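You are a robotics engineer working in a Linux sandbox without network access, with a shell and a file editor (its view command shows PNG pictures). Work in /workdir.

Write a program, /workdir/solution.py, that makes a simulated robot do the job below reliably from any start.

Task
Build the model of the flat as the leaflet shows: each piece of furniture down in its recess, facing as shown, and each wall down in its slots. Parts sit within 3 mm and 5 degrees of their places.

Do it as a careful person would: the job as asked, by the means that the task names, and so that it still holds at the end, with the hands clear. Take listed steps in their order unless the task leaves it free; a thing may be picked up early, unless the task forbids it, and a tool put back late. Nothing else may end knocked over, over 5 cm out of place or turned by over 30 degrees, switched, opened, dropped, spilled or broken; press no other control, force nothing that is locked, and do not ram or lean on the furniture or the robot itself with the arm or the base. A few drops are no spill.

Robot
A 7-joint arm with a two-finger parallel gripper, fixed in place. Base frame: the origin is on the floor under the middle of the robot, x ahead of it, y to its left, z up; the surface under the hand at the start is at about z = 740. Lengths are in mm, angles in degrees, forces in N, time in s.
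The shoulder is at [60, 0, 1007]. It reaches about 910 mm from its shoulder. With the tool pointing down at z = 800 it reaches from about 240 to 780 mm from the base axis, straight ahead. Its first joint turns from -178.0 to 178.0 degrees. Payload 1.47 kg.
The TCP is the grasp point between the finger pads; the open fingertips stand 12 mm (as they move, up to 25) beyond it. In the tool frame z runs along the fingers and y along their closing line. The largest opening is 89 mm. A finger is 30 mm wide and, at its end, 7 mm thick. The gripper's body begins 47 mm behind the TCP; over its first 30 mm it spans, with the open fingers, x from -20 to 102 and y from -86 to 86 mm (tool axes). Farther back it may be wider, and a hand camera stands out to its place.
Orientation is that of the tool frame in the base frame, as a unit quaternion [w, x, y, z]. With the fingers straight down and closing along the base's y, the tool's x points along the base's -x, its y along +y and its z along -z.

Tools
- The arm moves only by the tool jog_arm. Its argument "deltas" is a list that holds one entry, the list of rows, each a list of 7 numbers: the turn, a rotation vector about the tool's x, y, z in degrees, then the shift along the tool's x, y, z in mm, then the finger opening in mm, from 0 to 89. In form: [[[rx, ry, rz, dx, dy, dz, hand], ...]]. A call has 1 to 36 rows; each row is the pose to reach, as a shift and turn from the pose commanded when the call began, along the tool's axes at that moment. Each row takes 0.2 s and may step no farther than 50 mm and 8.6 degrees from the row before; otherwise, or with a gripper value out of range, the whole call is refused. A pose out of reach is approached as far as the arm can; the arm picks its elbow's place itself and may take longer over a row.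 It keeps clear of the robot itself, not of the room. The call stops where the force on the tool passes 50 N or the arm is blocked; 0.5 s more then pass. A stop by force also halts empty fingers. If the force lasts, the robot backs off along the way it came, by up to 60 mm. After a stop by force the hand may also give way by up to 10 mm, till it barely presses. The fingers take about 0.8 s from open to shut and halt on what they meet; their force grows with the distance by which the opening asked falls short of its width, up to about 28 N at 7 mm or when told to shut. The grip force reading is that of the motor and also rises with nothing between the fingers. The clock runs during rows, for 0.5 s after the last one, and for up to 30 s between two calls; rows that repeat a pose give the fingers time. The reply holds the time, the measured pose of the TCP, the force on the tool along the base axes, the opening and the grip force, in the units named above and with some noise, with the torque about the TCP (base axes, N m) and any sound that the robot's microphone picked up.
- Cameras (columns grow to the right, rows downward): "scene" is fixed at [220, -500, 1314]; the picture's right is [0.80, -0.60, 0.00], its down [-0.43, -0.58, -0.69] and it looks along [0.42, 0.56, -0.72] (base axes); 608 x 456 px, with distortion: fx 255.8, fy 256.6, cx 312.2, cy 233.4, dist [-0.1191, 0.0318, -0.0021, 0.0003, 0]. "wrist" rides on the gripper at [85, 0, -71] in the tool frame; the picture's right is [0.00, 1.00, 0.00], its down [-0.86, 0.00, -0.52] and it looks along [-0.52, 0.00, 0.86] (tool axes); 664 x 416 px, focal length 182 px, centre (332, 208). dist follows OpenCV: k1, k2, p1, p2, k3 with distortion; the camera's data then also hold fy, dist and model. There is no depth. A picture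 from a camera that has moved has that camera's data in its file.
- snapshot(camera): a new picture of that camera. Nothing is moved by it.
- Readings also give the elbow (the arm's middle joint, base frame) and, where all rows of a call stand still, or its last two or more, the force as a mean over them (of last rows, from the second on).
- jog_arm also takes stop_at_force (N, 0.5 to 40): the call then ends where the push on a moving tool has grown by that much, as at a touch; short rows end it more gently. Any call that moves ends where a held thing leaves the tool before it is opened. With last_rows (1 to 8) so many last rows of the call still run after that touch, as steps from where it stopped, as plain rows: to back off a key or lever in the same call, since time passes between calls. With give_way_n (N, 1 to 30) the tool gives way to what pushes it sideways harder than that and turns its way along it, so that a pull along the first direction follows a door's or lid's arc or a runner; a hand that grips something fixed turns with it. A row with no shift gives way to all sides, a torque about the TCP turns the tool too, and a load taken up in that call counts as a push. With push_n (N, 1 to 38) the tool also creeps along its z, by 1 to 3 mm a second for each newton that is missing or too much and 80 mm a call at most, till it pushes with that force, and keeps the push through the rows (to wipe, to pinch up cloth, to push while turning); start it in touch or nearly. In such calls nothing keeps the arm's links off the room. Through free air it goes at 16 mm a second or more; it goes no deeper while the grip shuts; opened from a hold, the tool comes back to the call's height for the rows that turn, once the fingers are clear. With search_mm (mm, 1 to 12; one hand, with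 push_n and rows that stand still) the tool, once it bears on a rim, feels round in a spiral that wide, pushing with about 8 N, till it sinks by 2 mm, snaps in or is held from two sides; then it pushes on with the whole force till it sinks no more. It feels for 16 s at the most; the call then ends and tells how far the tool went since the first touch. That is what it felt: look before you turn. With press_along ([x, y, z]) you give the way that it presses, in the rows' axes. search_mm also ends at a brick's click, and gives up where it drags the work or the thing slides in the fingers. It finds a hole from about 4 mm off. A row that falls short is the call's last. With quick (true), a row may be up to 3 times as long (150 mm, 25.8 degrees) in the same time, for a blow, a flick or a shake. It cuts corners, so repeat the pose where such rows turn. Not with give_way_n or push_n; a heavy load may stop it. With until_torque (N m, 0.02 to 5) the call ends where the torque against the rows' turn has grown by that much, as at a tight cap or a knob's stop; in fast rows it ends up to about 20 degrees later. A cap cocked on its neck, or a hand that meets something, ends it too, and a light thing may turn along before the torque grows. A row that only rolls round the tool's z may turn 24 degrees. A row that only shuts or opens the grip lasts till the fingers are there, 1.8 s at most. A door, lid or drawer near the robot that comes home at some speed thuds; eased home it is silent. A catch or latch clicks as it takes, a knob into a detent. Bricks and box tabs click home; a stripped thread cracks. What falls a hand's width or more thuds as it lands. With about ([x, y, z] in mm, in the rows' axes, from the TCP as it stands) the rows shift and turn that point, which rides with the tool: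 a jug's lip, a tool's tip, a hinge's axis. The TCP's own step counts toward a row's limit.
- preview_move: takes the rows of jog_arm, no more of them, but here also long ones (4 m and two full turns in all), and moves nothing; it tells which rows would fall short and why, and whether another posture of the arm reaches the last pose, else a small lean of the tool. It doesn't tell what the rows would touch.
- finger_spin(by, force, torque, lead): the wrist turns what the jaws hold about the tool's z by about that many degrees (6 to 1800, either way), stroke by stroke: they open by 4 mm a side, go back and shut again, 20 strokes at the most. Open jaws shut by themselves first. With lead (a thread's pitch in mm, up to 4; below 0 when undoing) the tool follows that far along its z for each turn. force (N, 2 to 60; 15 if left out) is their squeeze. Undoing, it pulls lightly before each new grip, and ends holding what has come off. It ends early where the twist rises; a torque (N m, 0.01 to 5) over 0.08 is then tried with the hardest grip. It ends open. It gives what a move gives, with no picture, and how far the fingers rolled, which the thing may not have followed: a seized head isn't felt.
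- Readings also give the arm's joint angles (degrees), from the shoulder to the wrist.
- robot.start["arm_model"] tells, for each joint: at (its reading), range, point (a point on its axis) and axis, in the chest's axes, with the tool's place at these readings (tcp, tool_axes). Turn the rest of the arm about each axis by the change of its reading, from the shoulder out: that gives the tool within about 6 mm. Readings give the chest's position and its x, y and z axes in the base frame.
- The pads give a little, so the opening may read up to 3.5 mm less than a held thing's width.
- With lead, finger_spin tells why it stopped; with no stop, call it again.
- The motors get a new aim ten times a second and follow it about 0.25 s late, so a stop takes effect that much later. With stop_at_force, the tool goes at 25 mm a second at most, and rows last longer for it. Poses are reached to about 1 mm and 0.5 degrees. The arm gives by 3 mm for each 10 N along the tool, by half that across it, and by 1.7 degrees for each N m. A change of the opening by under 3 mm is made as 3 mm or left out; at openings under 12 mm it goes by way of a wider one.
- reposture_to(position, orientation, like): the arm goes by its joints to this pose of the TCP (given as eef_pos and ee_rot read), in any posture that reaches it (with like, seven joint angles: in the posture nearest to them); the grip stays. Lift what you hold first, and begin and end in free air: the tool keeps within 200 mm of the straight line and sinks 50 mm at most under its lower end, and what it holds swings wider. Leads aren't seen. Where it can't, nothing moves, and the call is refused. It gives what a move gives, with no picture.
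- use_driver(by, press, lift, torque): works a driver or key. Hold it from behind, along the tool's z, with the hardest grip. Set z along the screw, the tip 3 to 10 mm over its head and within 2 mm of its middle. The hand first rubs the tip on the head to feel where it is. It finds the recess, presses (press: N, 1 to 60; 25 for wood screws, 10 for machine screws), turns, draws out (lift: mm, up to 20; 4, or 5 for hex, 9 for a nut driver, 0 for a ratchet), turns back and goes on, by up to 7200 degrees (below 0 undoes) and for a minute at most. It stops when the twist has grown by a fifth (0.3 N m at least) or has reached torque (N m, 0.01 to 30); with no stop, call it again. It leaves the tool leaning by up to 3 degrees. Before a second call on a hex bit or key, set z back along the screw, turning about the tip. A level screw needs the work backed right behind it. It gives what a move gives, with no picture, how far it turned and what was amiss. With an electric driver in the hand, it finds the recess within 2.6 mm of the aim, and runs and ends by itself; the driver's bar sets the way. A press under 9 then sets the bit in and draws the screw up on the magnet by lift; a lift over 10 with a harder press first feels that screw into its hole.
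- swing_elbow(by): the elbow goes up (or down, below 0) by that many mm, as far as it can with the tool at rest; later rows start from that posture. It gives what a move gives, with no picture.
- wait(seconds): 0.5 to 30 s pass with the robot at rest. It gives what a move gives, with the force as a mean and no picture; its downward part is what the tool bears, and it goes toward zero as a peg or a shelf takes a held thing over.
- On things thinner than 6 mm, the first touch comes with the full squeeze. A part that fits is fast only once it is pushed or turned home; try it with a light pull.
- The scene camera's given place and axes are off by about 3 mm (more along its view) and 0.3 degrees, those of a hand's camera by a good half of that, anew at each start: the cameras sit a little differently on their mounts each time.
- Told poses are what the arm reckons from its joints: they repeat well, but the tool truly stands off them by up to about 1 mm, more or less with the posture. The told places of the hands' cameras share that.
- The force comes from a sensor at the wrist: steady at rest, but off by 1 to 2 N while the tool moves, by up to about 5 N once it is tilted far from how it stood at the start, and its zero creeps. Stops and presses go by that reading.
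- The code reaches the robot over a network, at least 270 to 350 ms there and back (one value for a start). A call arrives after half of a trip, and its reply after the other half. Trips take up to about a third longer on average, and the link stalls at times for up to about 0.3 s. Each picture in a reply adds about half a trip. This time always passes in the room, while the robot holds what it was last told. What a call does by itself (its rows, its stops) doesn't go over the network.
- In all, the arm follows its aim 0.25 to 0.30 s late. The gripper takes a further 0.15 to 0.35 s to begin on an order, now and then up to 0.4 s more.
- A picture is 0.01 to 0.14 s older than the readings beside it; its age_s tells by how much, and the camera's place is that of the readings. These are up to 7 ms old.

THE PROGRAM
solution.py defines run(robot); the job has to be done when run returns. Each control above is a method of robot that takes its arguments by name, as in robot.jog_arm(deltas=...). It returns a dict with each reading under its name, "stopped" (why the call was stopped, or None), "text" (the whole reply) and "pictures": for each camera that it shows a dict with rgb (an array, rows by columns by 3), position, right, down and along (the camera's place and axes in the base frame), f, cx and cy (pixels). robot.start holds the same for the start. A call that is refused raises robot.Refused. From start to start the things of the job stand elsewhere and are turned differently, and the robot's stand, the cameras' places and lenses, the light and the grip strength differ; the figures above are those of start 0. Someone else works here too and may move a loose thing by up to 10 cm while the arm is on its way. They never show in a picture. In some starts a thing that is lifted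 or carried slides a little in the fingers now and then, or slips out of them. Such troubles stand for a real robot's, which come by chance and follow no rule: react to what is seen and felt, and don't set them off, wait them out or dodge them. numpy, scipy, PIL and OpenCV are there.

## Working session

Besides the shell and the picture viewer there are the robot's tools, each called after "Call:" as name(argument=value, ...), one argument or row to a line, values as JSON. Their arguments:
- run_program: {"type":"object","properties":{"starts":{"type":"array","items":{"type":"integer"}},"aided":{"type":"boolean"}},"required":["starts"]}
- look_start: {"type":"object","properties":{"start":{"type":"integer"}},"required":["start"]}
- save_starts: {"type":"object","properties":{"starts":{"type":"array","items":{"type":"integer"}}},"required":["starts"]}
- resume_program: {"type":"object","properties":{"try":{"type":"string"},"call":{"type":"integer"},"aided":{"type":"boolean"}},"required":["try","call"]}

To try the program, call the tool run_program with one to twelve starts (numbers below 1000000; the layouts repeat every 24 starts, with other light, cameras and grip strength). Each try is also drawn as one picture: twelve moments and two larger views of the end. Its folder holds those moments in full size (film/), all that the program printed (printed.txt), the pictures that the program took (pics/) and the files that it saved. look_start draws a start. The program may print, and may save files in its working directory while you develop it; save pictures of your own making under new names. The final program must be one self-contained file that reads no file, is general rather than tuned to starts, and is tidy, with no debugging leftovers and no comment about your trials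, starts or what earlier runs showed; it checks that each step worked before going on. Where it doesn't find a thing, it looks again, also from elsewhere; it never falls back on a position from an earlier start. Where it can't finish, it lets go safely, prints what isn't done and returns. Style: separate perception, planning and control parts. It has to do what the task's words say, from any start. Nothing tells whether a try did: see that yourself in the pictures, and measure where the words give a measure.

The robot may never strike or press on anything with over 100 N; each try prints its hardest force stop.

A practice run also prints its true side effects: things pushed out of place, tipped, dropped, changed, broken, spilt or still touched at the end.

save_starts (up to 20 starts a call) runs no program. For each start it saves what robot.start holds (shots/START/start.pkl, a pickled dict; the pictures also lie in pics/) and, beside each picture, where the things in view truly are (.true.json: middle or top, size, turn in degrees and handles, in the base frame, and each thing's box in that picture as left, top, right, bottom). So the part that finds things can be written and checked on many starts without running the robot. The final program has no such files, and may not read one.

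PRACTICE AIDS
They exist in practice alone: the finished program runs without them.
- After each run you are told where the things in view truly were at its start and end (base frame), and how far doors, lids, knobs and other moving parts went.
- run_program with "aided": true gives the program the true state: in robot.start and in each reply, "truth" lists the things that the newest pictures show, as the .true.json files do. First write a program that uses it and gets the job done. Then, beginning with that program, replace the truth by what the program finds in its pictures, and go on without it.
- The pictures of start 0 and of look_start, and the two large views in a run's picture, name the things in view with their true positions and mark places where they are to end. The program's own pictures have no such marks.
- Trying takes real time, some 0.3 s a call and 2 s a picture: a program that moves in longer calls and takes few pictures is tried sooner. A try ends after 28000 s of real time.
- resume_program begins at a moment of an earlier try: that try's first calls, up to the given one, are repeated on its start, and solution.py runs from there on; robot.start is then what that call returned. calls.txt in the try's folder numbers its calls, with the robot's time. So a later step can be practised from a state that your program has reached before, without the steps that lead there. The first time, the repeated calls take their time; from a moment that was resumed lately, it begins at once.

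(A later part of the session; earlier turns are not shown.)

View /tmp/m.png

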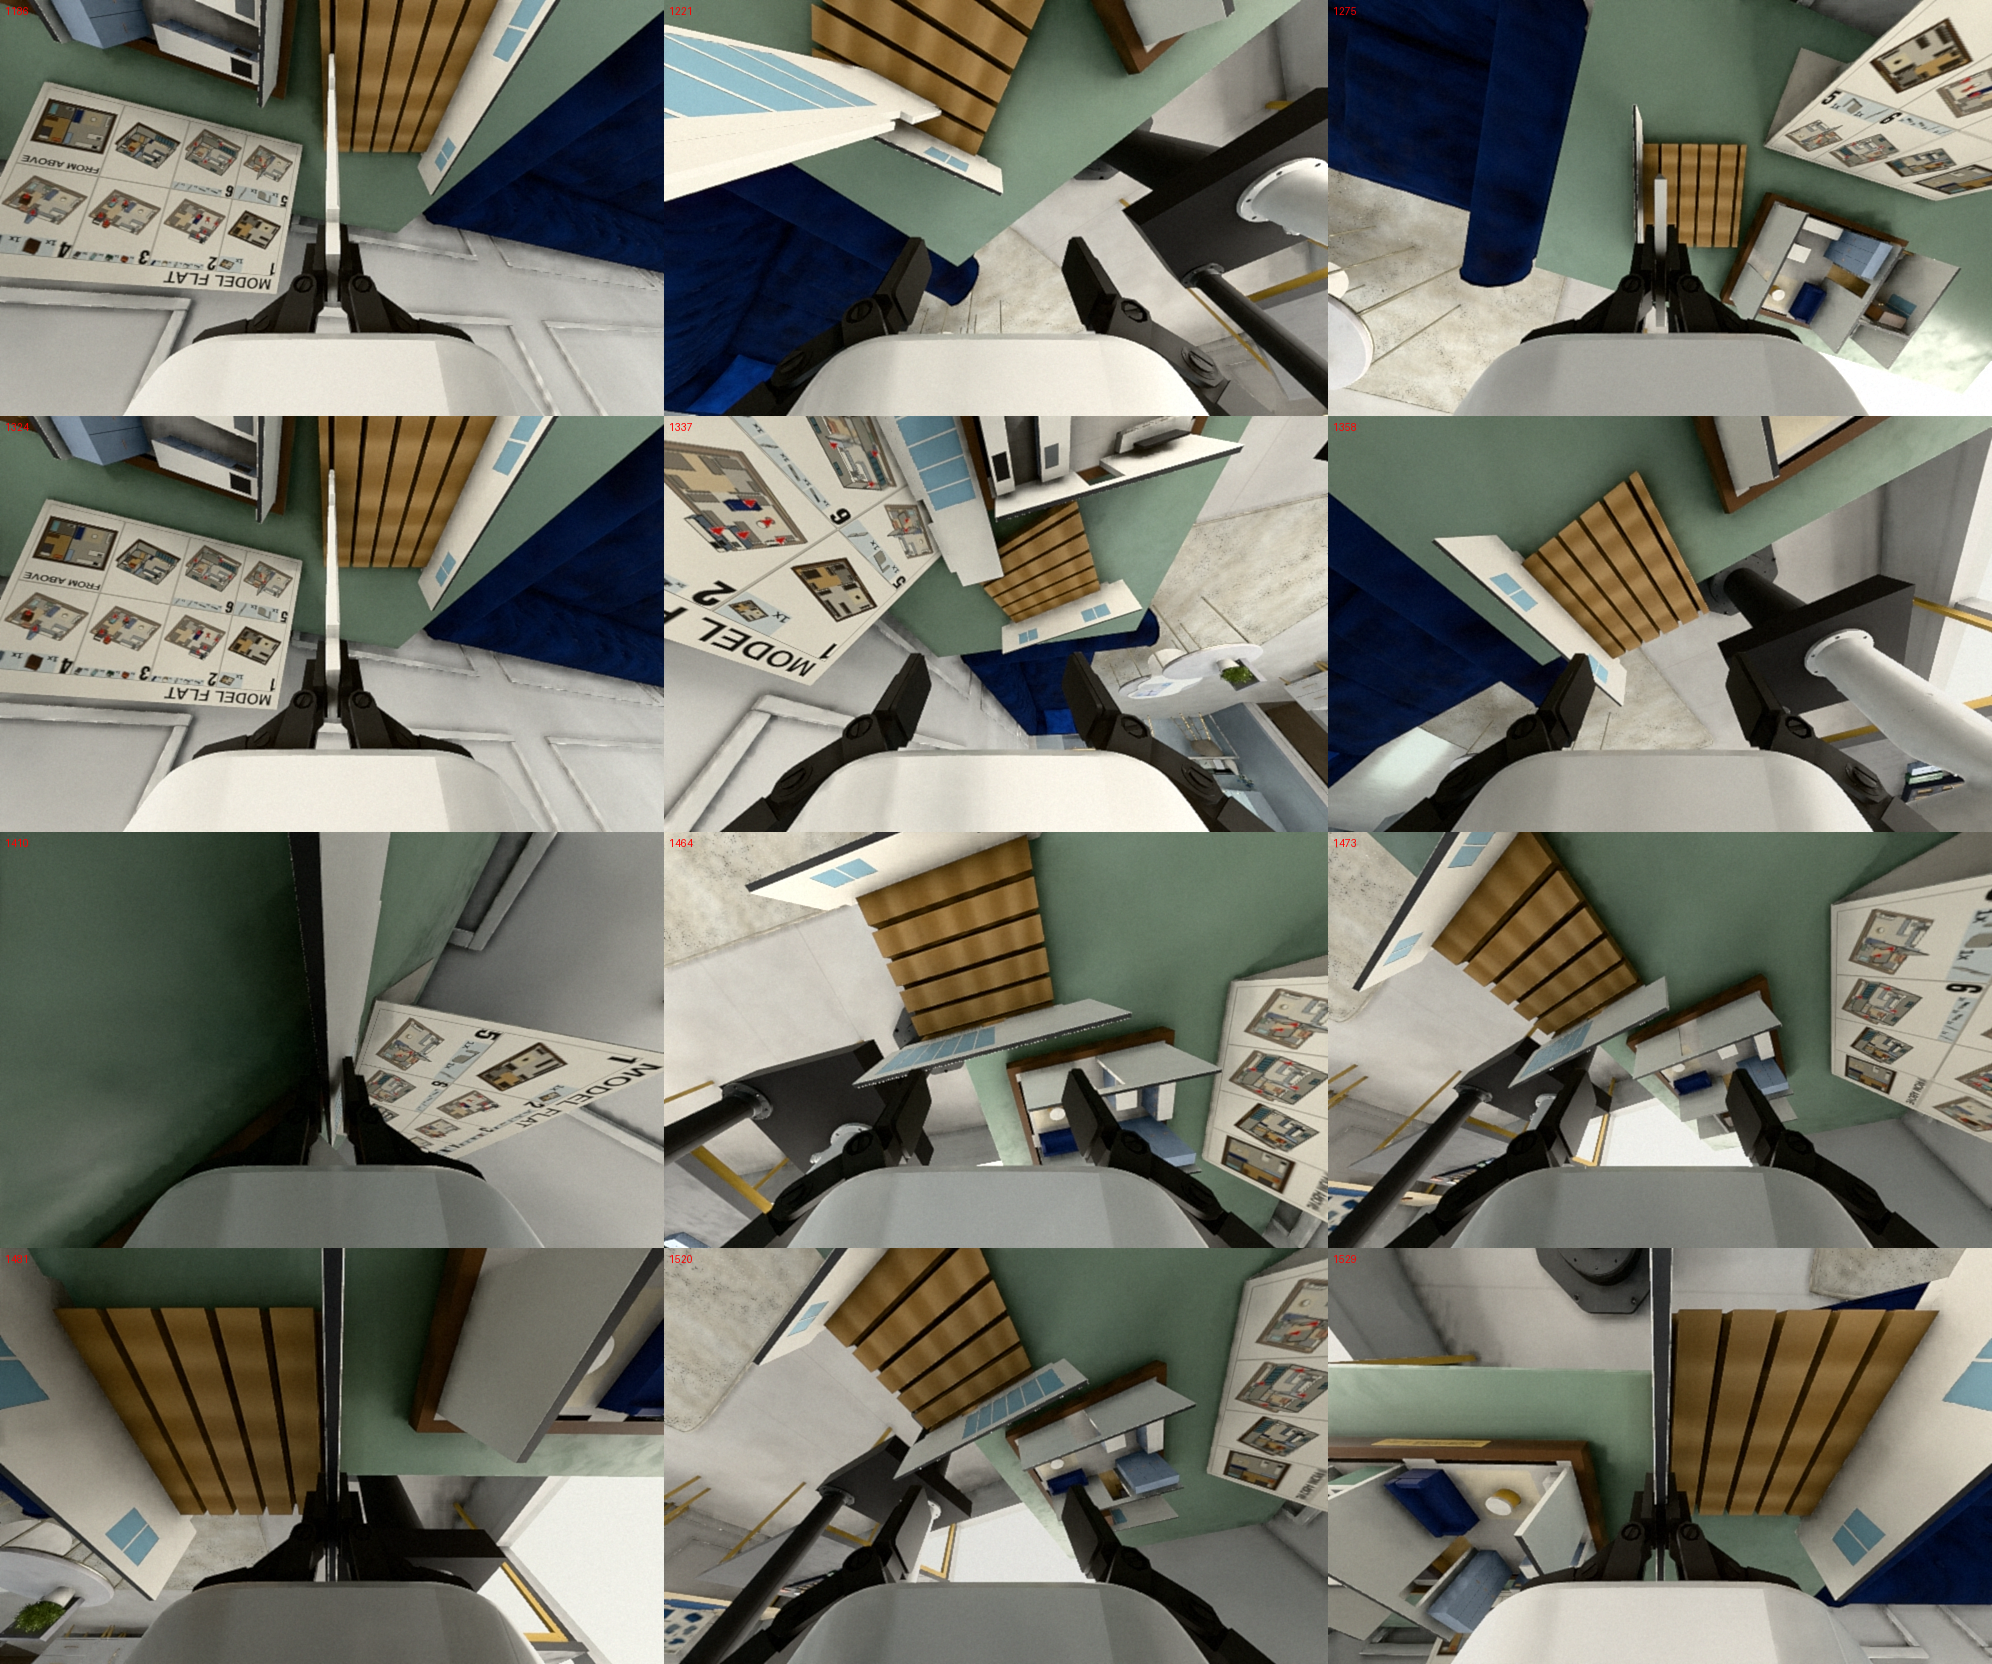

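```bash
cd /workdir; ls dev; cat dev/util.py dev/mkres.py dev/x_rec.py build.sh; cat src/f_control.py
```

```text
V0.pkl
ba_plate.py
base.py
cam.py
colours.pkl
crops.py
drops.py
ev.sh
ev2.sh
lib.py
lint.py
m1.png
m2.png
m3.png
m4.png
meas.py
mkleaf.py
mkres.py
mont.py
p.sh
plate0.py
plates.json
poses.pkl
res.npy
resume.sh
resume_all.py
s.sh
stats.py
sub.py
t1.py
t10.py
t11.py
t12.py
t13.py
t14.py
t15.py
t16.py
t17.py
t18.py
t19.py
t2.py
t20.py
t21.py
t22.py
t23.py
t24.py
t25.py
t26.py
t27.py
t28.py
t29.py
t3.py
t30.py
t31.py
t32.py
t33.py
t34.py
t35.py
t36.py
t37.py
t4.py
t40.py
t41.py
t42.py
t43.py
t44.py
t45.py
t46.py
t47.py
t48.py
t5.py
t50.py
t51.py
t52.py
t53.py
t54.py
t55.py
t56.py
t57.py
t58.py
t59.py
t6.py
t60.py
t61.py
t7.py
t8.py
t9.py
util.py
views.py
w.sh
x_cyc.py
x_drop.py
x_dropw.py
x_exp1.py
x_force.py
x_log.py
x_one.py
x_rec.py
x_survey.py
x_text.py
x_trace.py
x_walls.py
import sys; sys.path.insert(0,'/workdir/dev')
from lib import *
import cam, json, glob, pickle, time
from mont import mont
np.set_printoptions(precision=2,suppress=True,linewidth=220)
def wview(p,opening=89,off=0,mount=np.eye(4)):
    v=View(dict(p,position=p['position']-off)); v.put_on_hand(opening,mount); return v
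def draw(view,items,screens=Boxes(),scale=2):
    im=cv2.resize(view.rgb[:,:,::-1].copy(),None,fx=scale,fy=scale,interpolation=cv2.INTER_CUBIC)
    for sh,po in items:
        P=carry(po,sh.edge_points); P=P[view.sees(P,screens+sh.blocks.grown(-.05).at(po))]
        for u in (view.project(P)+.5)*scale-.5: cv2.circle(im,(int(round(u[0]*16)),int(round(u[1]*16))),12,(0,0,255),-1,cv2.LINE_AA,4)
    return im
def face(view,pose,o,ex,ey,xr,yr,res,grid=True):
    xs=np.arange(xr[0],xr[1],res); ys=np.arange(yr[1],yr[0],-res)
    X=carry(pose,np.array(o)+xs[None,:,None]*np.array(ex)+ys[:,None,None]*np.array(ey))
    uv=view.project(X).astype('f4'); im=cv2.remap(view.rgb[:,:,::-1].copy(),uv[...,0],uv[...,1],cv2.INTER_CUBIC)
    if grid:
        for x in range(int(np.ceil(xr[0]/10))*10,int(xr[1])+1,10):
            for y in range(int(np.ceil(yr[0]/10))*10,int(yr[1])+1,10):
                cv2.drawMarker(im,(int(round((x-xr[0])/res)),int(round((yr[1]-y)/res))),(0,0,255) if x or y else (255,0,255),0,5)
    return im
def truth0(s):
    T={}
    for c in ['scene','wrist']:
        for t in json.load(open(f'/workdir/shots/{s%24}/pics/000_{c}.true.json'))['things']: T[t['name'][6:]]=shift(*t['centre'][:2],t['foot_top_z'][0])@turn(z=t['yaw'])
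    return T
import re,os
def load_survey(run):
    f=f'/workdir/runs/{run}/survey.pkl'
    if os.path.exists(f): return pickle.load(open(f,'rb'))
    txt=open(f'/workdir/runs/{run}/printed.txt').read().strip().split('\n')
    off=np.array(json.loads(txt[-1]))
    V=[wview(p,89,off) for p in cam.wrists(run)]
    sc=View(cam.load(f'/workdir/runs/{run}/pics/000_scene.png'))
    _,P0=find_plate(sc,766)
    P0=fit_pose(PLATE,P0,V[3:6],[.01,.01,3,8,8,.01],windows=(8,6,4,2)).pose
    vs=[];ss=[]
    for v in V:
        ft=fit_pose(PLATE,P0,[v],[1,1,1,5,5,5],windows=(5,3,2,1.5))
        if ft.count>300 and ft.share>.8: vs.append(v);ss.append(inverse(v.pose)@ft.pose)
    M,P=calibrate_mount(vs,ss,766)
    res=np.array([untwist(inverse(P)@v.told@M@s) for v,s in zip(vs,ss)])
    M2,P2=calibrate_mount(vs,ss,None)
    print(run,len(vs),untwist(M),untwist(P)[2:5],'rms',res.std(0),'free z',round(P2[2,3],2))
    for v in V: v.pose=v.told@M
    pickle.dump((V,sc,P),open(f,'wb')); return V,sc,P
RUNS=sorted(os.path.basename(d) for d in glob.glob('/workdir/runs/013_*'))
def layout(run): return int(run.split('start')[1])%24
class Rec:
    def __init__(self,run):
        self.run=run; d=pickle.load(open(f'/workdir/runs/{run}/rec.pkl','rb')); self.v=d['views']; self.fits=d['fits']; self.d=d
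        self.files=sorted(glob.glob(f'/workdir/runs/{run}/pics/*wrist.png'),key=lambda f:int(os.path.basename(f).split('_')[0]))
        self.map={}
        pos=np.array([json.load(open(f[:-4]+'.json'))['position'] for f in self.files])
        j=0
        for i,v in enumerate(self.v):
            dist=np.linalg.norm(pos[j:]-v['told'][:3,3],axis=1); ok=np.nonzero(dist<1.6)[0]
            k=j+ok[0]
            while k+1<len(pos) and np.linalg.norm(pos[k+1]-pos[k])<0.3 and False: k+=1
            self.map[i]=k; j=k+1
    def view(self,i):
        r=self.v[i]; p=cam.load(self.files[self.map[i]]); p['position']=r['told'][:3,3]
        v=View(p); v.told=r['told']; v.put_on_hand(r['opening'],r['mount'])
        if not hasattr(self,'tone'): self.tone=state(self.run,self.d['states'][0][0])[1]['tone']
        balance(v,self.tone); return v
BY={p.name:p for p in PARTS}
def crop(view,items,centre,half=60,scale=4,screens=Boxes(),dots=True):
    u=view.project(np.array([centre]))[0]; x0,y0=(u-half).astype(int)
    M=np.float32([[scale,0,(-x0+.5)*scale-.5],[0,scale,(-y0+.5)*scale-.5]])
    im=cv2.warpAffine(view.rgb[:,:,::-1].copy(),M,(2*half*scale,)*2,flags=cv2.INTER_CUBIC)
    for (sh,po),col in zip(items,[(0,0,255),(0,255,0),(255,0,255)]):
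        P=carry(po,sh.edge_points); P=P[view.sees(P,screens+sum((s.blocks.grown(-.05).at(p) for s,p in items),Boxes()))]
        for q in (view.project(P)-[x0,y0]+.5)*scale-.5: cv2.circle(im,(int(round(q[0]*16)),int(round(q[1]*16))),16,col,-1,cv2.LINE_AA,4)
    return im
def events(R):
    """per part: list of fits in order"""
    E=[];cur=None
    for f in R.fits:
        by=f['by']
        if f['name'] in BY and ('pick' in by or 'seat' in by):
            if cur is None or cur['name']!=f['name'] or ('sight' in by and cur['grip'] is not None): cur=dict(name=f['name'],sight=[],grip=None,hold=[],plate=[],seated=None); E.append(cur)
            if 'sight' in by: cur['sight'].append(f)
            elif by[-1]=='pick': cur['grip']=f
            elif by[-1]=='check_hold': cur['hold'].append(f)
            elif by[-1]=='seat': cur['seated']=f
        elif f['name']=='Assembly': cur['plate'].append(f)
    return [e for e in E if e['grip'] is not None]
def state(run,call):
    import io
    class U(pickle.Unpickler):
        def persistent_load(s,n): return BY[n]
    d=pickle.load(open(f'/workdir/runs/{run}/rec.pkl','rb'))
    s=[s for s in d['states'] if s[0]==call][0]; d=U(io.BytesIO(s[2])).load()
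    sc=Scene(d['scene']['table'],d['scene']['plate']); sc.__dict__.update(d['scene']); return sc,d
import sys,pickle,base64,lzma
S={}
for a in sys.argv[1:]:
    run,call=a.split(':'); call=int(call)
    R=pickle.load(open(f'/workdir/runs/{run}/rec.pkl','rb'))
    t=[float(l.split()[1]) for l in open(f'/workdir/runs/{run}/calls.txt') if l.split()[0]==str(call)][0]
    S[t]=(call,[s for s in R['states'] if s[0]==call][0][2]); print(run,call,t)
open('/tmp/res.py','w').write(f'''
_ALL = {base64.b64encode(lzma.compress(pickle.dumps(S))).decode()!r}
_run3 = run
def run(robot):
    global _RESUME, _RESUME_CALL
    import lzma, base64
    S = pickle.loads(lzma.decompress(base64.b64decode(_ALL)))
    _RESUME_CALL, b = S[min(S, key=lambda t: abs(t - robot.start["time"]))]
    _RESUME = base64.b64encode(b)
    _run3(robot)
''')


# ---- development recorder
import pickle, sys as _sys, traceback, time as _time
_REC = dict(views=[], fits=[], states=[])
_fit_pose, _look, _run, _step = fit_pose, Arm.look, run, Builder.step
_names = {id(p.shape): p.name for p in PARTS}
_calls = [0]
class _P(pickle.Pickler):
    def persistent_id(self, o):
        return o.name if isinstance(o, Part) else None
def _dump(b):
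    import io
    f = io.BytesIO()
    _P(f).dump(dict(scene=b.scene.__dict__, tone=b.tone, faced=b.faced, fallen=b.fallen, mount=b.arm.mount, offsets=b.arm.offsets, aim=b.arm.aim, ask=b.arm.ask))
    return f.getvalue()
class _Enough(BaseException): pass
def _step2(self, part):
    if _time.time() - _T0 > globals().get("_LIMIT", 3300): raise _Enough()
    if self.hold is None:
        _REC["states"].append((_calls[0], part.name, _dump(self))); log("  @call", _calls[0], "cpu", round(_time.process_time()), "wall", round(_time.time() - _T0))
    return _step(self, part)
def _look2(self, camera="wrist"):
    v = _look(self, camera)
    if camera == "wrist":
        v.index = len(_REC["views"]); _REC["views"].append(dict(told=v.told, opening=self.opening, mount=self.mount, focal=v.focal, centre=v.centre, call=_calls[0]))
        log("  view", v.index) if _VIEWLOG else None
    return v
_VIEWLOG = True
_TRUTH, _B = [None], [None]
_update, _hinit, _binit = Hold.update, Hold.__init__, Builder.__init__
def _say_truth(h, view):
    T = _TRUTH[0]
    if not T: return
    T = T["things"] if isinstance(T, dict) else T
    t = [t for t in T if t["name"][6:] == h.part.name]
    if not t: return log("  TRUTH none")
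    t = t[0]; _REC.setdefault("truth", {})[view.index] = t; P = view.tool @ h.pose; c = carry(P, h.part.shape.hull.centres[0])
    log("  TRUTH-est in tool axes", (np.array(t["centre"]) - c) @ view.tool[:3, :3], "yaw", round(wrap(t["yaw"] - heading(P)), 1), "tilt", t["tilt"], "est", round(lean(P), 1), "h", t["foot_top_z"][1] - t["foot_top_z"][0])
def _update2(self, view, screens):
    _REC.setdefault("holds", []).append((self.part.name, view.index, self.pose.copy(), True, (screens.axes, screens.centres, screens.halves)))
    r = _update(self, view, screens); _say_truth(self, view); return r
def _hinit2(self, part, pose, opening, view, screens):
    _REC.setdefault("holds", []).append((part.name, view.index, pose.copy(), None, (screens.axes, screens.centres, screens.halves)))
    _hinit(self, part, pose, opening, view, screens); _say_truth(self, view)
Hold.update, Hold.__init__ = _update2, _hinit2
_survey = Builder.survey
def _survey2(self):
    blob = globals().get("_RESUME")
    if blob is None: return _survey(self)
    import io, base64
    class U(pickle.Unpickler):
        def persistent_load(s, n): return [p for p in PARTS if p.name == n][0]
    d = U(io.BytesIO(base64.b64decode(blob))).load()
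    self.scene = Scene(d["scene"]["table"], d["scene"]["plate"]); self.scene.__dict__.update(d["scene"])
    self.tone, self.faced, self.fallen = d["tone"], d["faced"], d["fallen"]
    self.arm.mount, self.arm.offsets, self.arm.aim, self.arm.ask = d["mount"], d["offsets"], d["aim"], d["ask"]
    _calls[0] = _RESUME_CALL
Builder.survey = _survey2
def fit_pose(shape, pose, views, slack, screens=Boxes(), *a, **k):
    f = _fit_pose(shape, pose, views, slack, screens, *a, **k)
    names = [fr.name for fr in traceback.extract_stack()][-6:-1]
    if "spot" not in names and "examine_both_ways" not in names:
        _REC["fits"].append(dict(name=_names.get(id(shape), type(shape).__name__), by=names, views=[getattr(v, "index", None) for v in views], pose=pose, out=f.pose, share=f.share, screens=(screens.axes, screens.centres, screens.halves)))
    return f
Arm.look, Builder.step = _look2, _step2
class _Counting:
    def __init__(self, r): self._r = r
    def __getattr__(self, k):
        a = getattr(self._r, k)
        if k in ("start", "Refused"): return a
        def f(*x, **y):
            _calls[0] += 1
            r = a(*x, **y)
            if k == "snapshot": _TRUTH[0] = r.get("truth")
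            return r
        return f
def run(robot):
    global _T0
    _T0 = _time.time(); _LOG[0] = open("log.txt", "w")
    try:
        _run(_Counting(robot))
    except _Enough:
        log("TROUBLE out of time")
    except BaseException:
        log(traceback.format_exc()); raise
    finally:
        pickle.dump(_REC, open("rec.pkl", "wb"))
#!/bin/bash
# ./build.sh [extras]   dev build;   ./build.sh final   strips the log lines
cd /workdir; cat $(ls src/*.py | LC_ALL=C sort) > /tmp/all.py
cat /tmp/all.py dev/x_log.py > dev/lib.py
if [ "$1" = final ]; then grep -v '^ *log(' /tmp/all.py > solution.py; else cat dev/lib.py "$@" > solution.py; fi


# ======================================================================================
# Control
# ======================================================================================

class Trouble(Exception):
    """A step didn't work."""


class Arm:
    """The arm's controls, in terms of poses in the base frame."""

    def __init__(self, robot):
        self.robot = robot
        self.mount, self.offsets, self.settled = np.eye(4), [], True
        self._note(robot.start)
        self.aim, self.ask = self.pose, self.opening

    def _note(self, reply):
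        w, x, y, z = reply["ee_rot"]
        self.pose = shift(*reply["eef_pos"])
        self.pose[:3, :3] = Rotation.from_quat([x, y, z, w]).as_matrix()
        self.opening, self.joints = reply["opening"], np.array(reply["joint angles"], float)
        self.force = np.array(reply.get("mean force", reply["force"]), float)
        self.text = reply["text"]
        self.stopped = reply["stopped"] or ("out of reach" if "out of reach" in self.text else None)
        log("    stop:", self.stopped[:110], self.force) if self.stopped else None
        if self.stopped and "left the tool" in self.stopped:
            self.aim = self.pose
            raise Trouble("the part slipped out of the fingers")

    def _aim_after_stop(self, path):
        """A touch leaves the aim on the path, as far along as the tool got."""
        if "row's line" not in self.text or self.stopped == "out of reach":
            return self.pose
        fine = [pose for a, b in zip(path, path[1:]) for pose in [a] + line(a, b, 0.1, 0.1)]
        return min(fine, key=lambda pose: np.linalg.norm((pose - self.pose)[:3, 3]))

    def follow(self, poses, per_call=18, **guards):
        """Runs through closely spaced poses. Tells whether it got to the last one."""
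        self.settled = True
        for first in range(0, len(poses), per_call):
            path = poses[first:first + per_call]
            rows = [[*map(float, untwist(inverse(self.aim) @ pose)), float(self.ask)] for pose in path]
            self._note(self.robot.jog_arm(deltas=[rows], **guards))
            if self.stopped:
                self.aim = self._aim_after_stop([self.aim] + path)
                return False
            self.aim = path[-1]
        return True

    def go(self, goal, step=30.0, **guards):
        return self.follow(line(self.aim, goal, step, 6.0) + [goal], **guards)

    def lower(self, goal, step=5.0, force=4):
        """Goes gently, and stops at a touch."""
        return self.go(goal, step, stop_at_force=force)

    def wipe(self, stops, push):
        """Goes slowly from stop to stop, pressing along the fingers, and ends at the height that it finds."""
        legs = list(zip(stops, stops[1:]))
        length, angle = np.sum([apart(*leg) for leg in legs], axis=0)
        pace = max(1, (length / 6 + angle / 2) / 28)
        way = [pose for leg in legs for pose in line(*leg, 6 * pace, min(8, 2 * pace))]
        path = stops[:1] * 3 + way + stops[-1:] * 2
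        done = self.follow([self.aim @ inverse(stops[0]) @ pose for pose in path], 36, push_n=push)
        self.aim = self.pose
        return done

    def rest(self, rows=2):
        return self.follow([self.aim] * rows)

    def set_opening(self, opening):
        opening = float(np.clip(opening, 0, WIDEST))
        if opening != self.ask or abs(opening - self.opening) > 3:
            self.ask = opening
            self.rest(3)

    def reposture(self, goal):
        """Goes to the pose by the joints, elbow up."""
        x, y, z, w = map(float, Rotation.from_matrix(goal[:3, :3]).as_quat())
        self.settled = False
        try:
            self._note(self.robot.reposture_to(
                position=[float(v) for v in goal[:3, 3]], orientation=[w, x, y, z],
                like=[float(angle) for angle in posture(goal, -50)]))
        except self.robot.Refused:
            return self._swing(goal)
        self.aim = self.pose if self.stopped else goal
        return not self.stopped

    def _swing(self, goal):
        """Takes the way that the joints would take, in short straight steps."""
        log("  swing by rows")
        stops = [self.aim, *map(tool_at, np.linspace(self.joints, posture(goal, -50), 12)[1:-1]), goal]
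        return self.follow([pose for a, b in zip(stops, stops[1:]) for pose in line(a, b, 30, 6)] + [goal])

    def look(self, camera="wrist"):
        if not self.settled:
            self.rest(1)
        picture = self.robot.snapshot(camera=camera)["pictures"][camera]
        if camera == "scene":
            return View(picture)
        return self._wrist_view(picture)

    def _wrist_view(self, picture):
        """The camera's told place is tied to the hand's, so that both tell of the same room."""
        self.offsets.append(np.array(picture["position"]) - carry(self.pose, CAMERA[:3, 3]))
        view = View(dict(picture, position=picture["position"] - np.median(self.offsets, axis=0)))
        view.put_on_hand(self.opening, self.mount)
        return view
```

```bash
cd /workdir; cat src/d_spotting.py | sed -n 120,253p; grep -n "RACK" src/b_kit.py src/b_parts.py
```

```text
                                             key=lambda option: option[0])
    return {walls[j]: inverse(rack) @ poses[i, j] for i, j in zip(*linear_sum_assignment(-matches))}


def handles_show(part, pose, view, screens):
    """How clearly handles stand out on the long face that is turned to the camera, and at
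    what height. None where that face isn't seen well."""
    across, height = np.array(part.handles)[:, 0], part.handles[0][1]
    (end, front, top), eye = part.shape.high, carry(inverse(pose), view.eye)
    lowest = min(z for z in (height, top - height) if z > 20) - 4
    xs, zs = spread(2 - end, end - 2, 0.7), np.arange(lowest - 20, height + 4.1, 0.5)
    x, z = np.meshgrid(xs, zs)
    points = carry(pose, np.stack([x, np.full_like(x, np.sign(eye[1]) * (front + 0.7)), z], -1))
    if (abs(eye[1]) - front < 0.3 * np.linalg.norm(eye - height * UP)
            or not view.sees(points[::4, ::4].reshape(-1, 3), screens).all()):
        return None
    face, offsets = read_pixels(np.float32(view.rgb), view.project(points)), np.abs(xs[:, None] - across).min(1)
    contrast = ndimage.uniform_filter1d(face[:, offsets < 4].mean(1) - face[:, offsets > 6].mean(1), 5, axis=0)
    plain = zs < lowest - 4
    size = np.linalg.norm(contrast - np.median(contrast[plain], axis=0), axis=1)
    best = np.argmax(size * (zs > lowest))
    return size[best] / (1 + size[plain].mean()), zs[best]


def locate_plate(views, scene, held):
    """The plate's exact pose in these views, or None where it isn't about where it was."""
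    screens = (scene.parts() + held).grown(1.5) + scene.stands()
    best = Fit(scene.plate)
    for x, y in [(0, 0), (3, 0), (-3, 0), (0, 3), (0, -3), (5, 5), (-5, 5), (5, -5), (-5, -5)]:
        fit = fit_pose(PLATE, scene.plate @ shift(x, y), views, [0.4, 0.4, 1, 3, 3, 1], screens, (4, 3, 2, 1.5))
        if fit.share > best.share + 0.05:
            best = fit
        if best.share > 0.85 or fit.count < 60:
            break
    log("  plate", untwist(inverse(scene.plate) @ best.pose), best.count, best.share)
    if best.count < 60 and (best.count < 40 or best.share < 0.8):
        return scene.plate
    return best.pose if best.share > (0.5 if apart(best.pose, scene.plate)[0] < 1.5 else 0.6) else None


def find_moved_plate(views, scene):
    """The plate's pose by its rim, with what is seated on it, unless the known one fits about as well."""
    def fit_at(plate):
        screens = replace(scene, plate=plate).parts().grown(3) + scene.stands()
        return fit_pose(PLATE, plate, views, [0.01, 0.01, 3, 8, 8, 0.01], screens, (8, 6, 4, 2))

    x, y, _ = carry(inverse(scene.table), scene.plate[:3, 3])
    ground = Ground(views, scene.table, (x - 330, x + 330, y - 330, y + 330), scene.stands())
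    rims = [raised(rim, PLATE_SIZE[2]) for rim in search(PLATE_RIM, ground, TABLE_TOP, Boxes(), 1)]
    known = fit_at(scene.plate)
    fits = [fit_at(rim @ turn(z=180 * (rim[:3, 0] @ scene.plate[:3, 0] < 0))) for rim in rims]
    log("  plate again", known.share, [(fit.count, fit.share) for fit in fits])
    better = (fit.pose for fit in fits if fit.count > 150 and fit.share > max(0.55, known.share + 0.15))
    return next(better, scene.plate)


def gripped_pose(part, pose, views, screens):
    """The pose of a part that has just been gripped. The views from the way down tell its
    height, and the last one how the pads have shifted it."""
    if part.is_wall:
        return examine(part.shape, pose, views[-1:], screens, (0.01, 0.01, 2, 0.01, 2, 0.01), (3, 2, 1.5)).pose
    pose = examine(part.shape, pose, views, screens, (0.01, 0.01, 1, 2, 2, 1), (3, 2, 1.5)).pose
    return examine(part.shape, pose, views[-1:], screens, (0.01, 0.01, 2, 2, 2, 0.01), (3, 2, 1.5)).pose


def turned_pose(part, guesses, view, screens):
    """The pose in the hand of a part that was gripped askew, and may have turned in the fingers."""
    sightings = [examine(part.shape, view.tool @ guess, [view], screens, PROPPED) for guess in guesses]
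    log("  turned", [(round(s.edges, 2), untwist(inverse(view.tool @ g) @ s.pose)) for s, g in zip(sightings, guesses)])
    return inverse(view.tool) @ max(sightings, key=lambda sighting: sighting.score).pose


# The ways in which a part may slide between the pads, the plainest first: how far it may turn
# and shift in the tool's frame, and from which steps (x, z, turn) to start looking.
SLIDES = [
    ((0.05, 0.05, 0.1, 0.05, 0.2, 6), [(0, z, 0) for z in (0, 3, 6, 10, 15)]),
    ((0.05, 0.05, 0.1, 4, 0.2, 0.05), [(0, 0, 0)]),
    ((0.05, 4, 0.1, 4, 0.2, 6), list(itertools.product((0, -4, 4), (0, 6), (0, -7, 7, -15, 15)))),
]


class Hold:
    """A part in the hand: its pose in the tool's frame, kept up to date from the wrist camera."""

    def __init__(self, part, pose, opening, view, screens):
        self.part, self.pose, self.opening = part, pose, opening
        self.outline = as_seen(part.shape, view.tool @ pose, view, screens)
        log("  hold ref", len(self.outline.edge_points))

    def update(self, view, screens):
        """Follows a slide between the pads. Tells whether the part's pose in them is still known."""
        if len(self.outline.edge_points) < 15:
            return True
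        pose = self._unmoved(view, screens) if self.part.is_wall else self._followed(view, screens)
        if pose is not None:
            fit = fit_pose(self.outline, pose, [view], (0.03, 0.01, 0.3, 0.01, 0.5, 0.01), screens, (2, 1.5), view.tool)
            self.pose = inverse(view.tool) @ fit.pose
        return pose is not None

    def _unmoved(self, view, screens):
        """A wall is seen edge on: a slide shows, but not which way it went."""
        pose = view.tool @ self.pose
        fit = fit_pose(self.outline, pose, [view], (0.3, 0.01, 0.3, 0.05, 0.5, 8), screens, (3, 2, 1.5), view.tool)
        drop = (fit.pose - pose)[:3, 3] @ view.tool[:3, 2]
        log("  wall hold", drop, fit.share)
        return pose if abs(drop) < 2.5 and fit.share > 0.7 else None

    def _followed(self, view, screens):
        outline, count = self.outline, len(self.outline.edge_points)
        best = (tally(outline, view.tool @ self.pose, [view], screens), view.tool @ self.pose)
        for slack, steps in SLIDES:
            starts = [view.tool @ shift(x, 0, z) @ turn(y=angle) @ self.pose for x, z, angle in steps]
            poses = [fit_pose(outline, start, [view], slack, screens, frame=view.tool).pose for start in starts]
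            other = max(((tally(outline, pose, [view], screens), pose) for pose in poses), key=lambda pair: pair[0])
            if other[0] > best[0] + 7 + 0.05 * count:
                log("  SLID", untwist(inverse(view.tool) @ other[1] @ inverse(self.pose))[[1, 3, 5]], best[0], other[0])
                best = other
        log("  hold", best[0], "of", count)
        return best[1] if best[0] > 0.1 * count else None


def examine_seat(part, seat, views, scene):
    """A sighting of a part about its seat, and whether it is down in it."""
    shape, screens = part.shape, scene.screens(part)
    down = examine(shape, seat, views, screens, (1 if part.is_wall else 0.01, 0.01, 2, 2, 2, 0.01))
    tilts = [(0, 0), (0, 2), (0, -2)] if part.is_wall else [(0, 0), (10, 0), (-10, 0), (0, 4), (0, -4)]
    up = max((examine(shape, raised(seat, part.depth / (2 if any(tilt) else 1)) @ turn(*tilt), views, screens, PROPPED)
              for tilt in tilts), key=lambda sighting: sighting.edges)
    rise = carry(inverse(seat) @ up.pose, shape.hull.corners()[::2])[:, 2].max()
    offset = np.linalg.norm(carry(down.pose - seat, shape.hull.centres[0]))
    log("  seated", round(offset, 1), down.edges, down.colours, round(down.pixels), "up", round(rise, 1), up.edges)
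    if up.edges > down.edges + 0.1 and rise > 0.75 * RECESS_DEPTH:
        return up, False
    return down, offset < 3.5 and (down.edges > 0.55 or down.score > 0.43)
src/b_parts.py:118:RACK_LIFT, RACK_DEPTH = 8.0, 24.0
src/b_parts.py:119:RACK_ROWS = [(110, 100), (238, 60), (238, 20), (238, -20), (312, -60), (312, -100)]
src/b_parts.py:120:RACK = Shape([("walnut", -108, 108, -120, 120, -RACK_LIFT, RACK_DEPTH)], step=6.0)
```

```bash
cd /workdir; cat src/d_spotting.py | sed -n 1,120p; sed -n 75,123p src/b_parts.py; cat dev/x_dropw.py; ls runs/*/rec.pkl | tr '\n' ' '
```

```text
# ======================================================================================
# Perception: the parts, loose, held and seated
# ======================================================================================

def examine_both_ways(shape, pose, views, screens):
    return max((examine(shape, spun(shape, pose, yaw), views, screens) for yaw in (0, 180)),
               key=lambda sighting: sighting.score)


def spot(parts, views, scene, area):
    """Adds to the scene those of the parts that stand upright in an area of the table, the surest first."""
    while views:
        screens = scene.screens()
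        ground = Ground(views, scene.table, area, screens)
        found = [(examine_both_ways(part.shape, pose, views, screens), part)
                 for part in parts if part not in scene.poses()
                 for pose in search(part.shape, ground, TABLE_TOP, screens, 4)]
        log("   spot", [(p.name[-6:], round(s.edges, 2), round(s.colours, 2), round(s.pixels)) for s, p in sorted(found, key=lambda q: -q[0].score)[:6]])
        found = sorted([pair for pair in found if pair[0].score > 0.55 and pair[0].pixels > 120],
                       key=lambda pair: -pair[0].score)
        known = len(scene.loose)
        for sighting, part in found:
            if (part not in scene.loose and sighting.score > found[0][0].score - 0.12
                    and part.shape.hull.at(sighting.pose).gap(scene.parts(), 1) > -2):
                scene.note(part, sighting.pose)
        if len(scene.loose) == known:
            return


def has_gone(part, scene, view):
    """Whether the view shows the part's place, and shows it without the part."""
    pose, screens = scene.loose[part], scene.screens(part)
    match, pixels = colour_match(part.shape, pose, [view], screens)
    return pixels > 250 and match < 0.35 and examine(part.shape, pose, [view], screens, windows=(3, 1.5)).edges < 0.6


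def examine_rack(pose, rows, views, scene):
    """How well the rack's own block is seen in this pose, with walls in these of its rows."""
    screens = scene.parts(*scene.in_rack()) + PLATE.hull.at(scene.plate) + boards(rows).grown([6, 6, 0]).at(pose)
    return examine(RACK, pose, views, screens, STANDING)


def boards(rows):
    return Boxes.spanning(*[(-length / 2, length / 2, y - 3, y + 3, 0, 100) for length, y in rows])


def find_rack(views, scene, area, rows):
    """The pose of the rack, from the tops of the walls in those of its rows that are full."""
    tops = Shape([("slate", -length / 2, length / 2, y - 3, y + 3, 99, 100) for length, y in rows], step=3.0)
    screens = scene.parts(*scene.in_rack()) + PLATE.hull.at(scene.plate)
    ground = Ground(views, scene.table, area, screens)
    poses = [examine(tops, pose, views, screens, STANDING, (6, 4, 3)).pose
             for pose in search(tops, ground, TABLE_TOP + RACK_LIFT, screens, 3)]
    sightings = [examine(tops, slide_to_ends(rows, pose, views, screens), views, screens, STANDING) for pose in poses]
    log("  rack", [(round(s.score, 2), round(examine_rack(s.pose, rows, views, scene).score, 2)) for s in sightings])
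    return max(sightings, key=lambda seen: seen.score + examine_rack(seen.pose, rows, views, scene).score, default=None)


def slide_to_ends(rows, pose, views, screens, reach=40):
    """Shifts walls, each (length, y), lengthwise till their dark tops end as in the pictures."""
    offsets, evidence = np.arange(-reach, reach + 1), 0
    for length, y in rows:
        xs = np.arange(-length / 2 - reach, length / 2 + reach) + 0.5
        points = carry(pose, np.c_[xs, 0 * xs + y, 0 * xs + 100.1])
        dark, weight = 0 * xs, 1e-3
        for view in views:
            tones = read_pixels(view.tones, view.project(points))
            sharp = view.sees(points, screens) * (200 / np.linalg.norm(points - view.eye, axis=1)) ** 4
            dark += sharp * (likeness(tones, "slate") - 0.55)
            weight += sharp
        evidence += np.convolve(dark / weight, np.ones(int(length)), "valid")
    return pose @ shift(x=offsets[np.argmax(evidence - 0.02 * np.abs(offsets))])


def slide_along(shape, pose, views, screens, reach=30):
    """Shifts a single wall lengthwise to where the views bear it out best."""
    return max((pose @ shift(x=offset) for offset in sorted(range(-reach, reach + 1), key=abs)),
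               key=lambda trial: tally(shape, trial, views, screens))


def examine_row(shape, place, views, screens):
    """A sighting of a wall in its row of the rack, where it may lean and may have shifted."""
    sightings = []
    for angle in (0, 3, -3, 6, -6):
        pose = place @ shift(z=RACK_DEPTH / 2) @ turn(x=angle) @ shift(z=-RACK_DEPTH / 2)
        pose = examine(shape, pose, views, screens, (0.01, 0.01, 1, 0.01, 1, 0.01)).pose
        sightings.append(examine(shape, slide_along(shape, pose, views, screens), views, screens, STANDING))
    return max(sightings, key=lambda sighting: sighting.score)


def openings_match(part, pose, views, screens):
    """How well a wall's doors and windows are where the pictures show them."""
    x, z = np.meshgrid(spread(part.shape.low[0] + 3, part.shape.high[0] - 3, 3), spread(30, 86, 4))
    points = np.c_[x.ravel(), 0 * x.ravel(), z.ravel()]
    colours, total, weight = part.shape.colour_at(points), 0.0, 1e-6
    for view in views:
        eye = carry(inverse(pose), view.eye)
        face = carry(pose, points + [0, 3 * np.sign(eye[1]), 0])
        seen = view.sees(face, screens)
        if seen.any():
            tones = read_pixels(view.tones, view.project(face[seen]))
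            white, pane = likeness(tones, "white", True), likeness(tones, "pane", True)
            area = abs(eye[1]) / np.linalg.norm(eye - points[seen], axis=1) ** 3 * 1e5
            total += area @ np.select([colours[seen] == "pane", colours[seen] == ""],
                                      [pane - white, 1 - pane - 2 * white], 0)
            weight += area.sum()
    return total / weight


def sort_walls(walls, rack, rows, views):
    """Which of the walls stands in which row of the rack, and which way round."""
    matches, poses = np.full((len(rows), len(walls)), -9.0), {}
    for (i, (length, y)), (j, part) in itertools.product(enumerate(rows), enumerate(walls)):
        if part.shape.size[0] == length:
            others = boards(rows[:i] + rows[i + 1:]).at(rack)
            ways = [rack @ shift(y=y) @ turn(z=yaw) for yaw in (0, 180)]
            matches[i, j], poses[i, j] = max(((openings_match(part, pose, views, others), pose) for pose in ways),
                                             key=lambda option: option[0])
        """The poses on the plate in which it faces as shown."""
        x, y, yaw = self.place
        return [shift(x, y, -self.depth) @ turn(z=yaw + more) for more in self.turns]


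TAB = 12.0
RECESS_DEPTH = 6.3
PARTS = [
    Part("kitchen counter", cabinet("blue", 120, 24, 41.4, 2, paint=[
        ("black", -45, -19, -9, 9, 41, 41.4), ("black", -40, -20, -12, -11, 13, 32)]), (-85, 103, 0)),
    Part("kitchen island", cabinet("blue", 80, 32, 41.4, 2, paint=[
        ("grey", 8, 28, -12, 4, 41, 41.4)]), (-105, 40, 180)),
    Part("tv unit", cabinet("pale", 70, 16, 24, more=[("black", -23.5, 23.5, 2, 5, 25, 50)]),
         (-137, -75, 90)),
    Part("coffee table", Drum(14, 23, "yellow", "white"), (-65, -70, 0), tuple(range(0, 360, 15))),
    Part("sofa", cabinet("navy", 88, 34, 23.5, more=[
        ("navy", -44, 44, 8, 17, 23.5, 33.3), ("navy", -44, -36.5, -17, 8, 23.5, 30.2),
        ("navy", 36.5, 44, -17, 8, 23.5, 30.2)]), (10, -69, -90)),
    Part("desk", cabinet("orange", 38, 22, 34, more=[("black", -11, 11, 4, 7, 34.3, 49.5)]),
         (62, 104, 0)),
    Part("washstand", cabinet("green", 34, 20, 39.4, 2, paint=[("grey", -9, 9, -6, 6, 39, 39.4)]),
         (60, -105, 180), handles=((-8.5, 31), (8.5, 31))),
    Part("bathtub", Shape([
        ("white", -33, 33, -15, 15, 0, 16.5), ("white", -33, 33, -15, -11, 16.5, 28),
        ("white", -33, 33, 11, 15, 16.5, 28), ("white", -33, -29, -11, 11, 16.5, 28),
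        ("white", 29, 33, -11, 11, 16.5, 28)], [("teal", -29.2, 29.2, -11.2, 11.2, 15.5, 27.8)]),
         (130, -82, 90), (0, 180)),
    Part("bed", cabinet("oak", 46, 80, 20, more=[
        ("oak", -23, 23, 37, 40, 20, 40), ("grey", -21.5, 21.5, -38.5, 20.5, 20, 27),
        ("white", -21.5, 21.5, 20.5, 35, 20, 26)]), (122, 75, 0)),
    Part("wardrobe", cabinet("brown", 52, 24, 82), (119, -20, 180), handles=((-13, 46.5), (13, 46.5))),
    Part("larder", cabinet("blue", 70, 24, 86), (15, 80, -90),
         handles=((-23.3, 46), (0, 46), (23.3, 46))),
    Part("long inner wall", Wall(238, [(-107, -8), (46, 107)], door=(2, 36)), (35, 0, 90)),
    Part("short inner wall", Wall(110, [(-53, -43), (1, 47)], door=(-39, -7)), (94, -40, 0)),
    Part("side wall", Wall(238, [(-100, 100)], windows=[(-24, 24, 48, 86)]), (153, 0, 90), (0, 180)),
    Part("entrance wall", Wall(238, [(-107, -36), (24, 107)], door=(-28, 16)), (-153, 0, 90)),
    Part("balcony wall", Wall(312, [(-140, -5), (30, 120)], windows=[(-135, 15, 22, 90)]), (0, -123, 0)),
    Part("back wall", Wall(312, [(-130, 130)], windows=[(-106, -54, 58, 90), (54, 106, 58, 90)]),
         (0, 123, 0), (0, 180)),
]
FURNITURE = [part for part in PARTS if not part.is_wall]
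WALLS = [part for part in PARTS if part.is_wall]
RACK_LIFT, RACK_DEPTH = 8.0, 24.0
RACK_ROWS = [(110, 100), (238, 60), (238, 20), (238, -20), (312, -60), (312, -100)]
RACK = Shape([("walnut", -108, 108, -120, 120, -RACK_LIFT, RACK_DEPTH)], step=6.0)
LEAFLET_LEAN = turn(x=-30)
LEAFLET_BULK = (Boxes.spanning((-212, 212, -2, 30, -4, 310)).at(LEAFLET_LEAN)
                + Boxes.spanning((-212, 212, 75, 170, 0, 130)))


# ---- development: let go of a wall somewhere on its real route, to practise finding it again
_seat, _dropped = Builder.seat, []
def _seat2(self):
    arm, scene, part, seat = self.arm, self.scene, self.move.part, self.move.seat
    if _dropped or not part.is_wall or part.name not in globals().get("_WHICH", part.name):
        return _seat(self)
    _dropped.append(part)
    side, height = way_in(part, seat, scene)
    goal = scene.plate @ shift(*side, part.depth + height) @ seat @ inverse(self.hold.pose)
    legs = route(arm.aim, arm.joints, goal, hand_boxes(arm.opening) + self.load(), scene.obstacles(), Boxes())
    f = globals().get("_F", {}).get(_RESUME_CALL) or np.random.default_rng(int(__import__("os").getpid() * 7 + _time.time_ns() % 100003)).uniform(0.1, 0.95)
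    for straight, pose in legs:
        if straight:
            arm.go(pose)
        else:
            arm.reposture(tool_at(arm.joints + f * (posture(pose) - arm.joints))); break
    log("  DROP", part.name, round(f, 3), untwist(inverse(scene.plate) @ arm.pose @ self.hold.pose))
    ask = arm.ask
    try:
        arm.set_opening(arm.opening + 8)
    except Trouble:
        pass
    arm.set_opening(ask)
    raise Trouble("dropped on purpose")
Builder.seat = _seat2
if globals().get("_ONLY_LOOK"):
    def _seek2(self, part):
        x, y, _ = carry(inverse(self.scene.table), self.scene.lost[part][:3, 3])
        self.look_down_on([(x - 50, y + 30), (x + 50, y - 50)], 290)
        p = carry(self.scene.table, [x, y, 60])
        for yaw in (30, 150, 270): self.look_at(p[None], 270, from_side((self.scene.table @ turn(z=yaw))[:3, 0], 35))
        raise _Enough()
    Builder.seek = _seek2
def _build_w(self):
    self.survey()
    first = next(p for p in WALLS if p not in self.scene.seated)
    self.install(PARTS[:PARTS.index(first) + 1])
Builder.build = _build_w
runs/016_start0/rec.pkl runs/017_start0/rec.pkl runs/017_start1/rec.pkl runs/017_start2/rec.pkl runs/017_start3/rec.pkl runs/019_start0/rec.pkl runs/019_start1/rec.pkl runs/020_start1/rec.pkl runs/020_start2/rec.pkl runs/020_start3/rec.pkl runs/020_start4/rec.pkl runs/021_start1/rec.pkl runs/021_start17/rec.pkl runs/021_start7/rec.pkl runs/021_start9/rec.pkl runs/022_start17/rec.pkl runs/022_start9/rec.pkl runs/023_start17/rec.pkl runs/023_start9/rec.pkl runs/024_start11/rec.pkl runs/024_start15/rec.pkl runs/024_start21/rec.pkl runs/024_start5/rec.pkl runs/025_start4/rec.pkl runs/026_start6/rec.pkl runs/026_start8/rec.pkl runs/027_start49/rec.pkl runs/027_start51/rec.pkl runs/027_start53/rec.pkl runs/027_start55/rec.pkl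 runs/028_start49/rec.pkl runs/029_start49/rec.pkl runs/030_start49/rec.pkl runs/031_start49/rec.pkl runs/032_start49/rec.pkl runs/033_start53/rec.pkl runs/034_start53/rec.pkl runs/035_start53/rec.pkl runs/036_start53/rec.pkl runs/037_start53/rec.pkl runs/038_start49/rec.pkl runs/039_start49/rec.pkl runs/040_start49/rec.pkl runs/041_start53/rec.pkl runs/042_start53/rec.pkl runs/043_start57/rec.pkl runs/043_start59/rec.pkl runs/043_start61/rec.pkl runs/043_start63/rec.pkl runs/043_start65/rec.pkl runs/043_start67/rec.pkl runs/043_start69/rec.pkl runs/043_start71/rec.pkl runs/043_start73/rec.pkl runs/043_start75/rec.pkl runs/043_start77/rec.pkl runs/043_start79/rec.pkl runs/044_start53/rec.pkl runs/045_start53/rec.pkl runs/046_start53/rec.pkl runs/047_start55/rec.pkl runs/048_start55/rec.pkl runs/049_start80/rec.pkl runs/049_start81/rec.pkl runs/049_start82/rec.pkl runs/049_start83/rec.pkl runs/049_start84/rec.pkl runs/049_start85/rec.pkl runs/049_start86/rec.pkl runs/049_start87/rec.pkl runs/049_start88/rec.pkl runs/049_start89/rec.pkl runs/049_start90/rec.pkl runs/049_start91/rec.pkl runs/050_start85/rec.pkl runs/051_start85/rec.pkl runs/052_start49/rec.pkl runs/053_start55/rec.pkl runs/054_start55/rec.pkl runs/055_start55/rec.pkl runs/056_start53/rec.pkl runs/057_start55/rec.pkl runs/058_start53/rec.pkl runs/059_start55/rec.pkl runs/060_start55/rec.pkl runs/061_start55/rec.pkl runs/062_start55/rec.pkl runs/063_start100/rec.pkl runs/063_start101/rec.pkl runs/063_start102/rec.pkl runs/063_start103/rec.pkl runs/063_start92/rec.pkl runs/063_start93/rec.pkl runs/063_start94/rec.pkl runs/063_start95/rec.pkl runs/063_start96/rec.pkl runs/063_start97/rec.pkl runs/063_start98/rec.pkl runs/063_start99/rec.pkl runs/064_start99/rec.pkl runs/066_start112/rec.pkl 
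```

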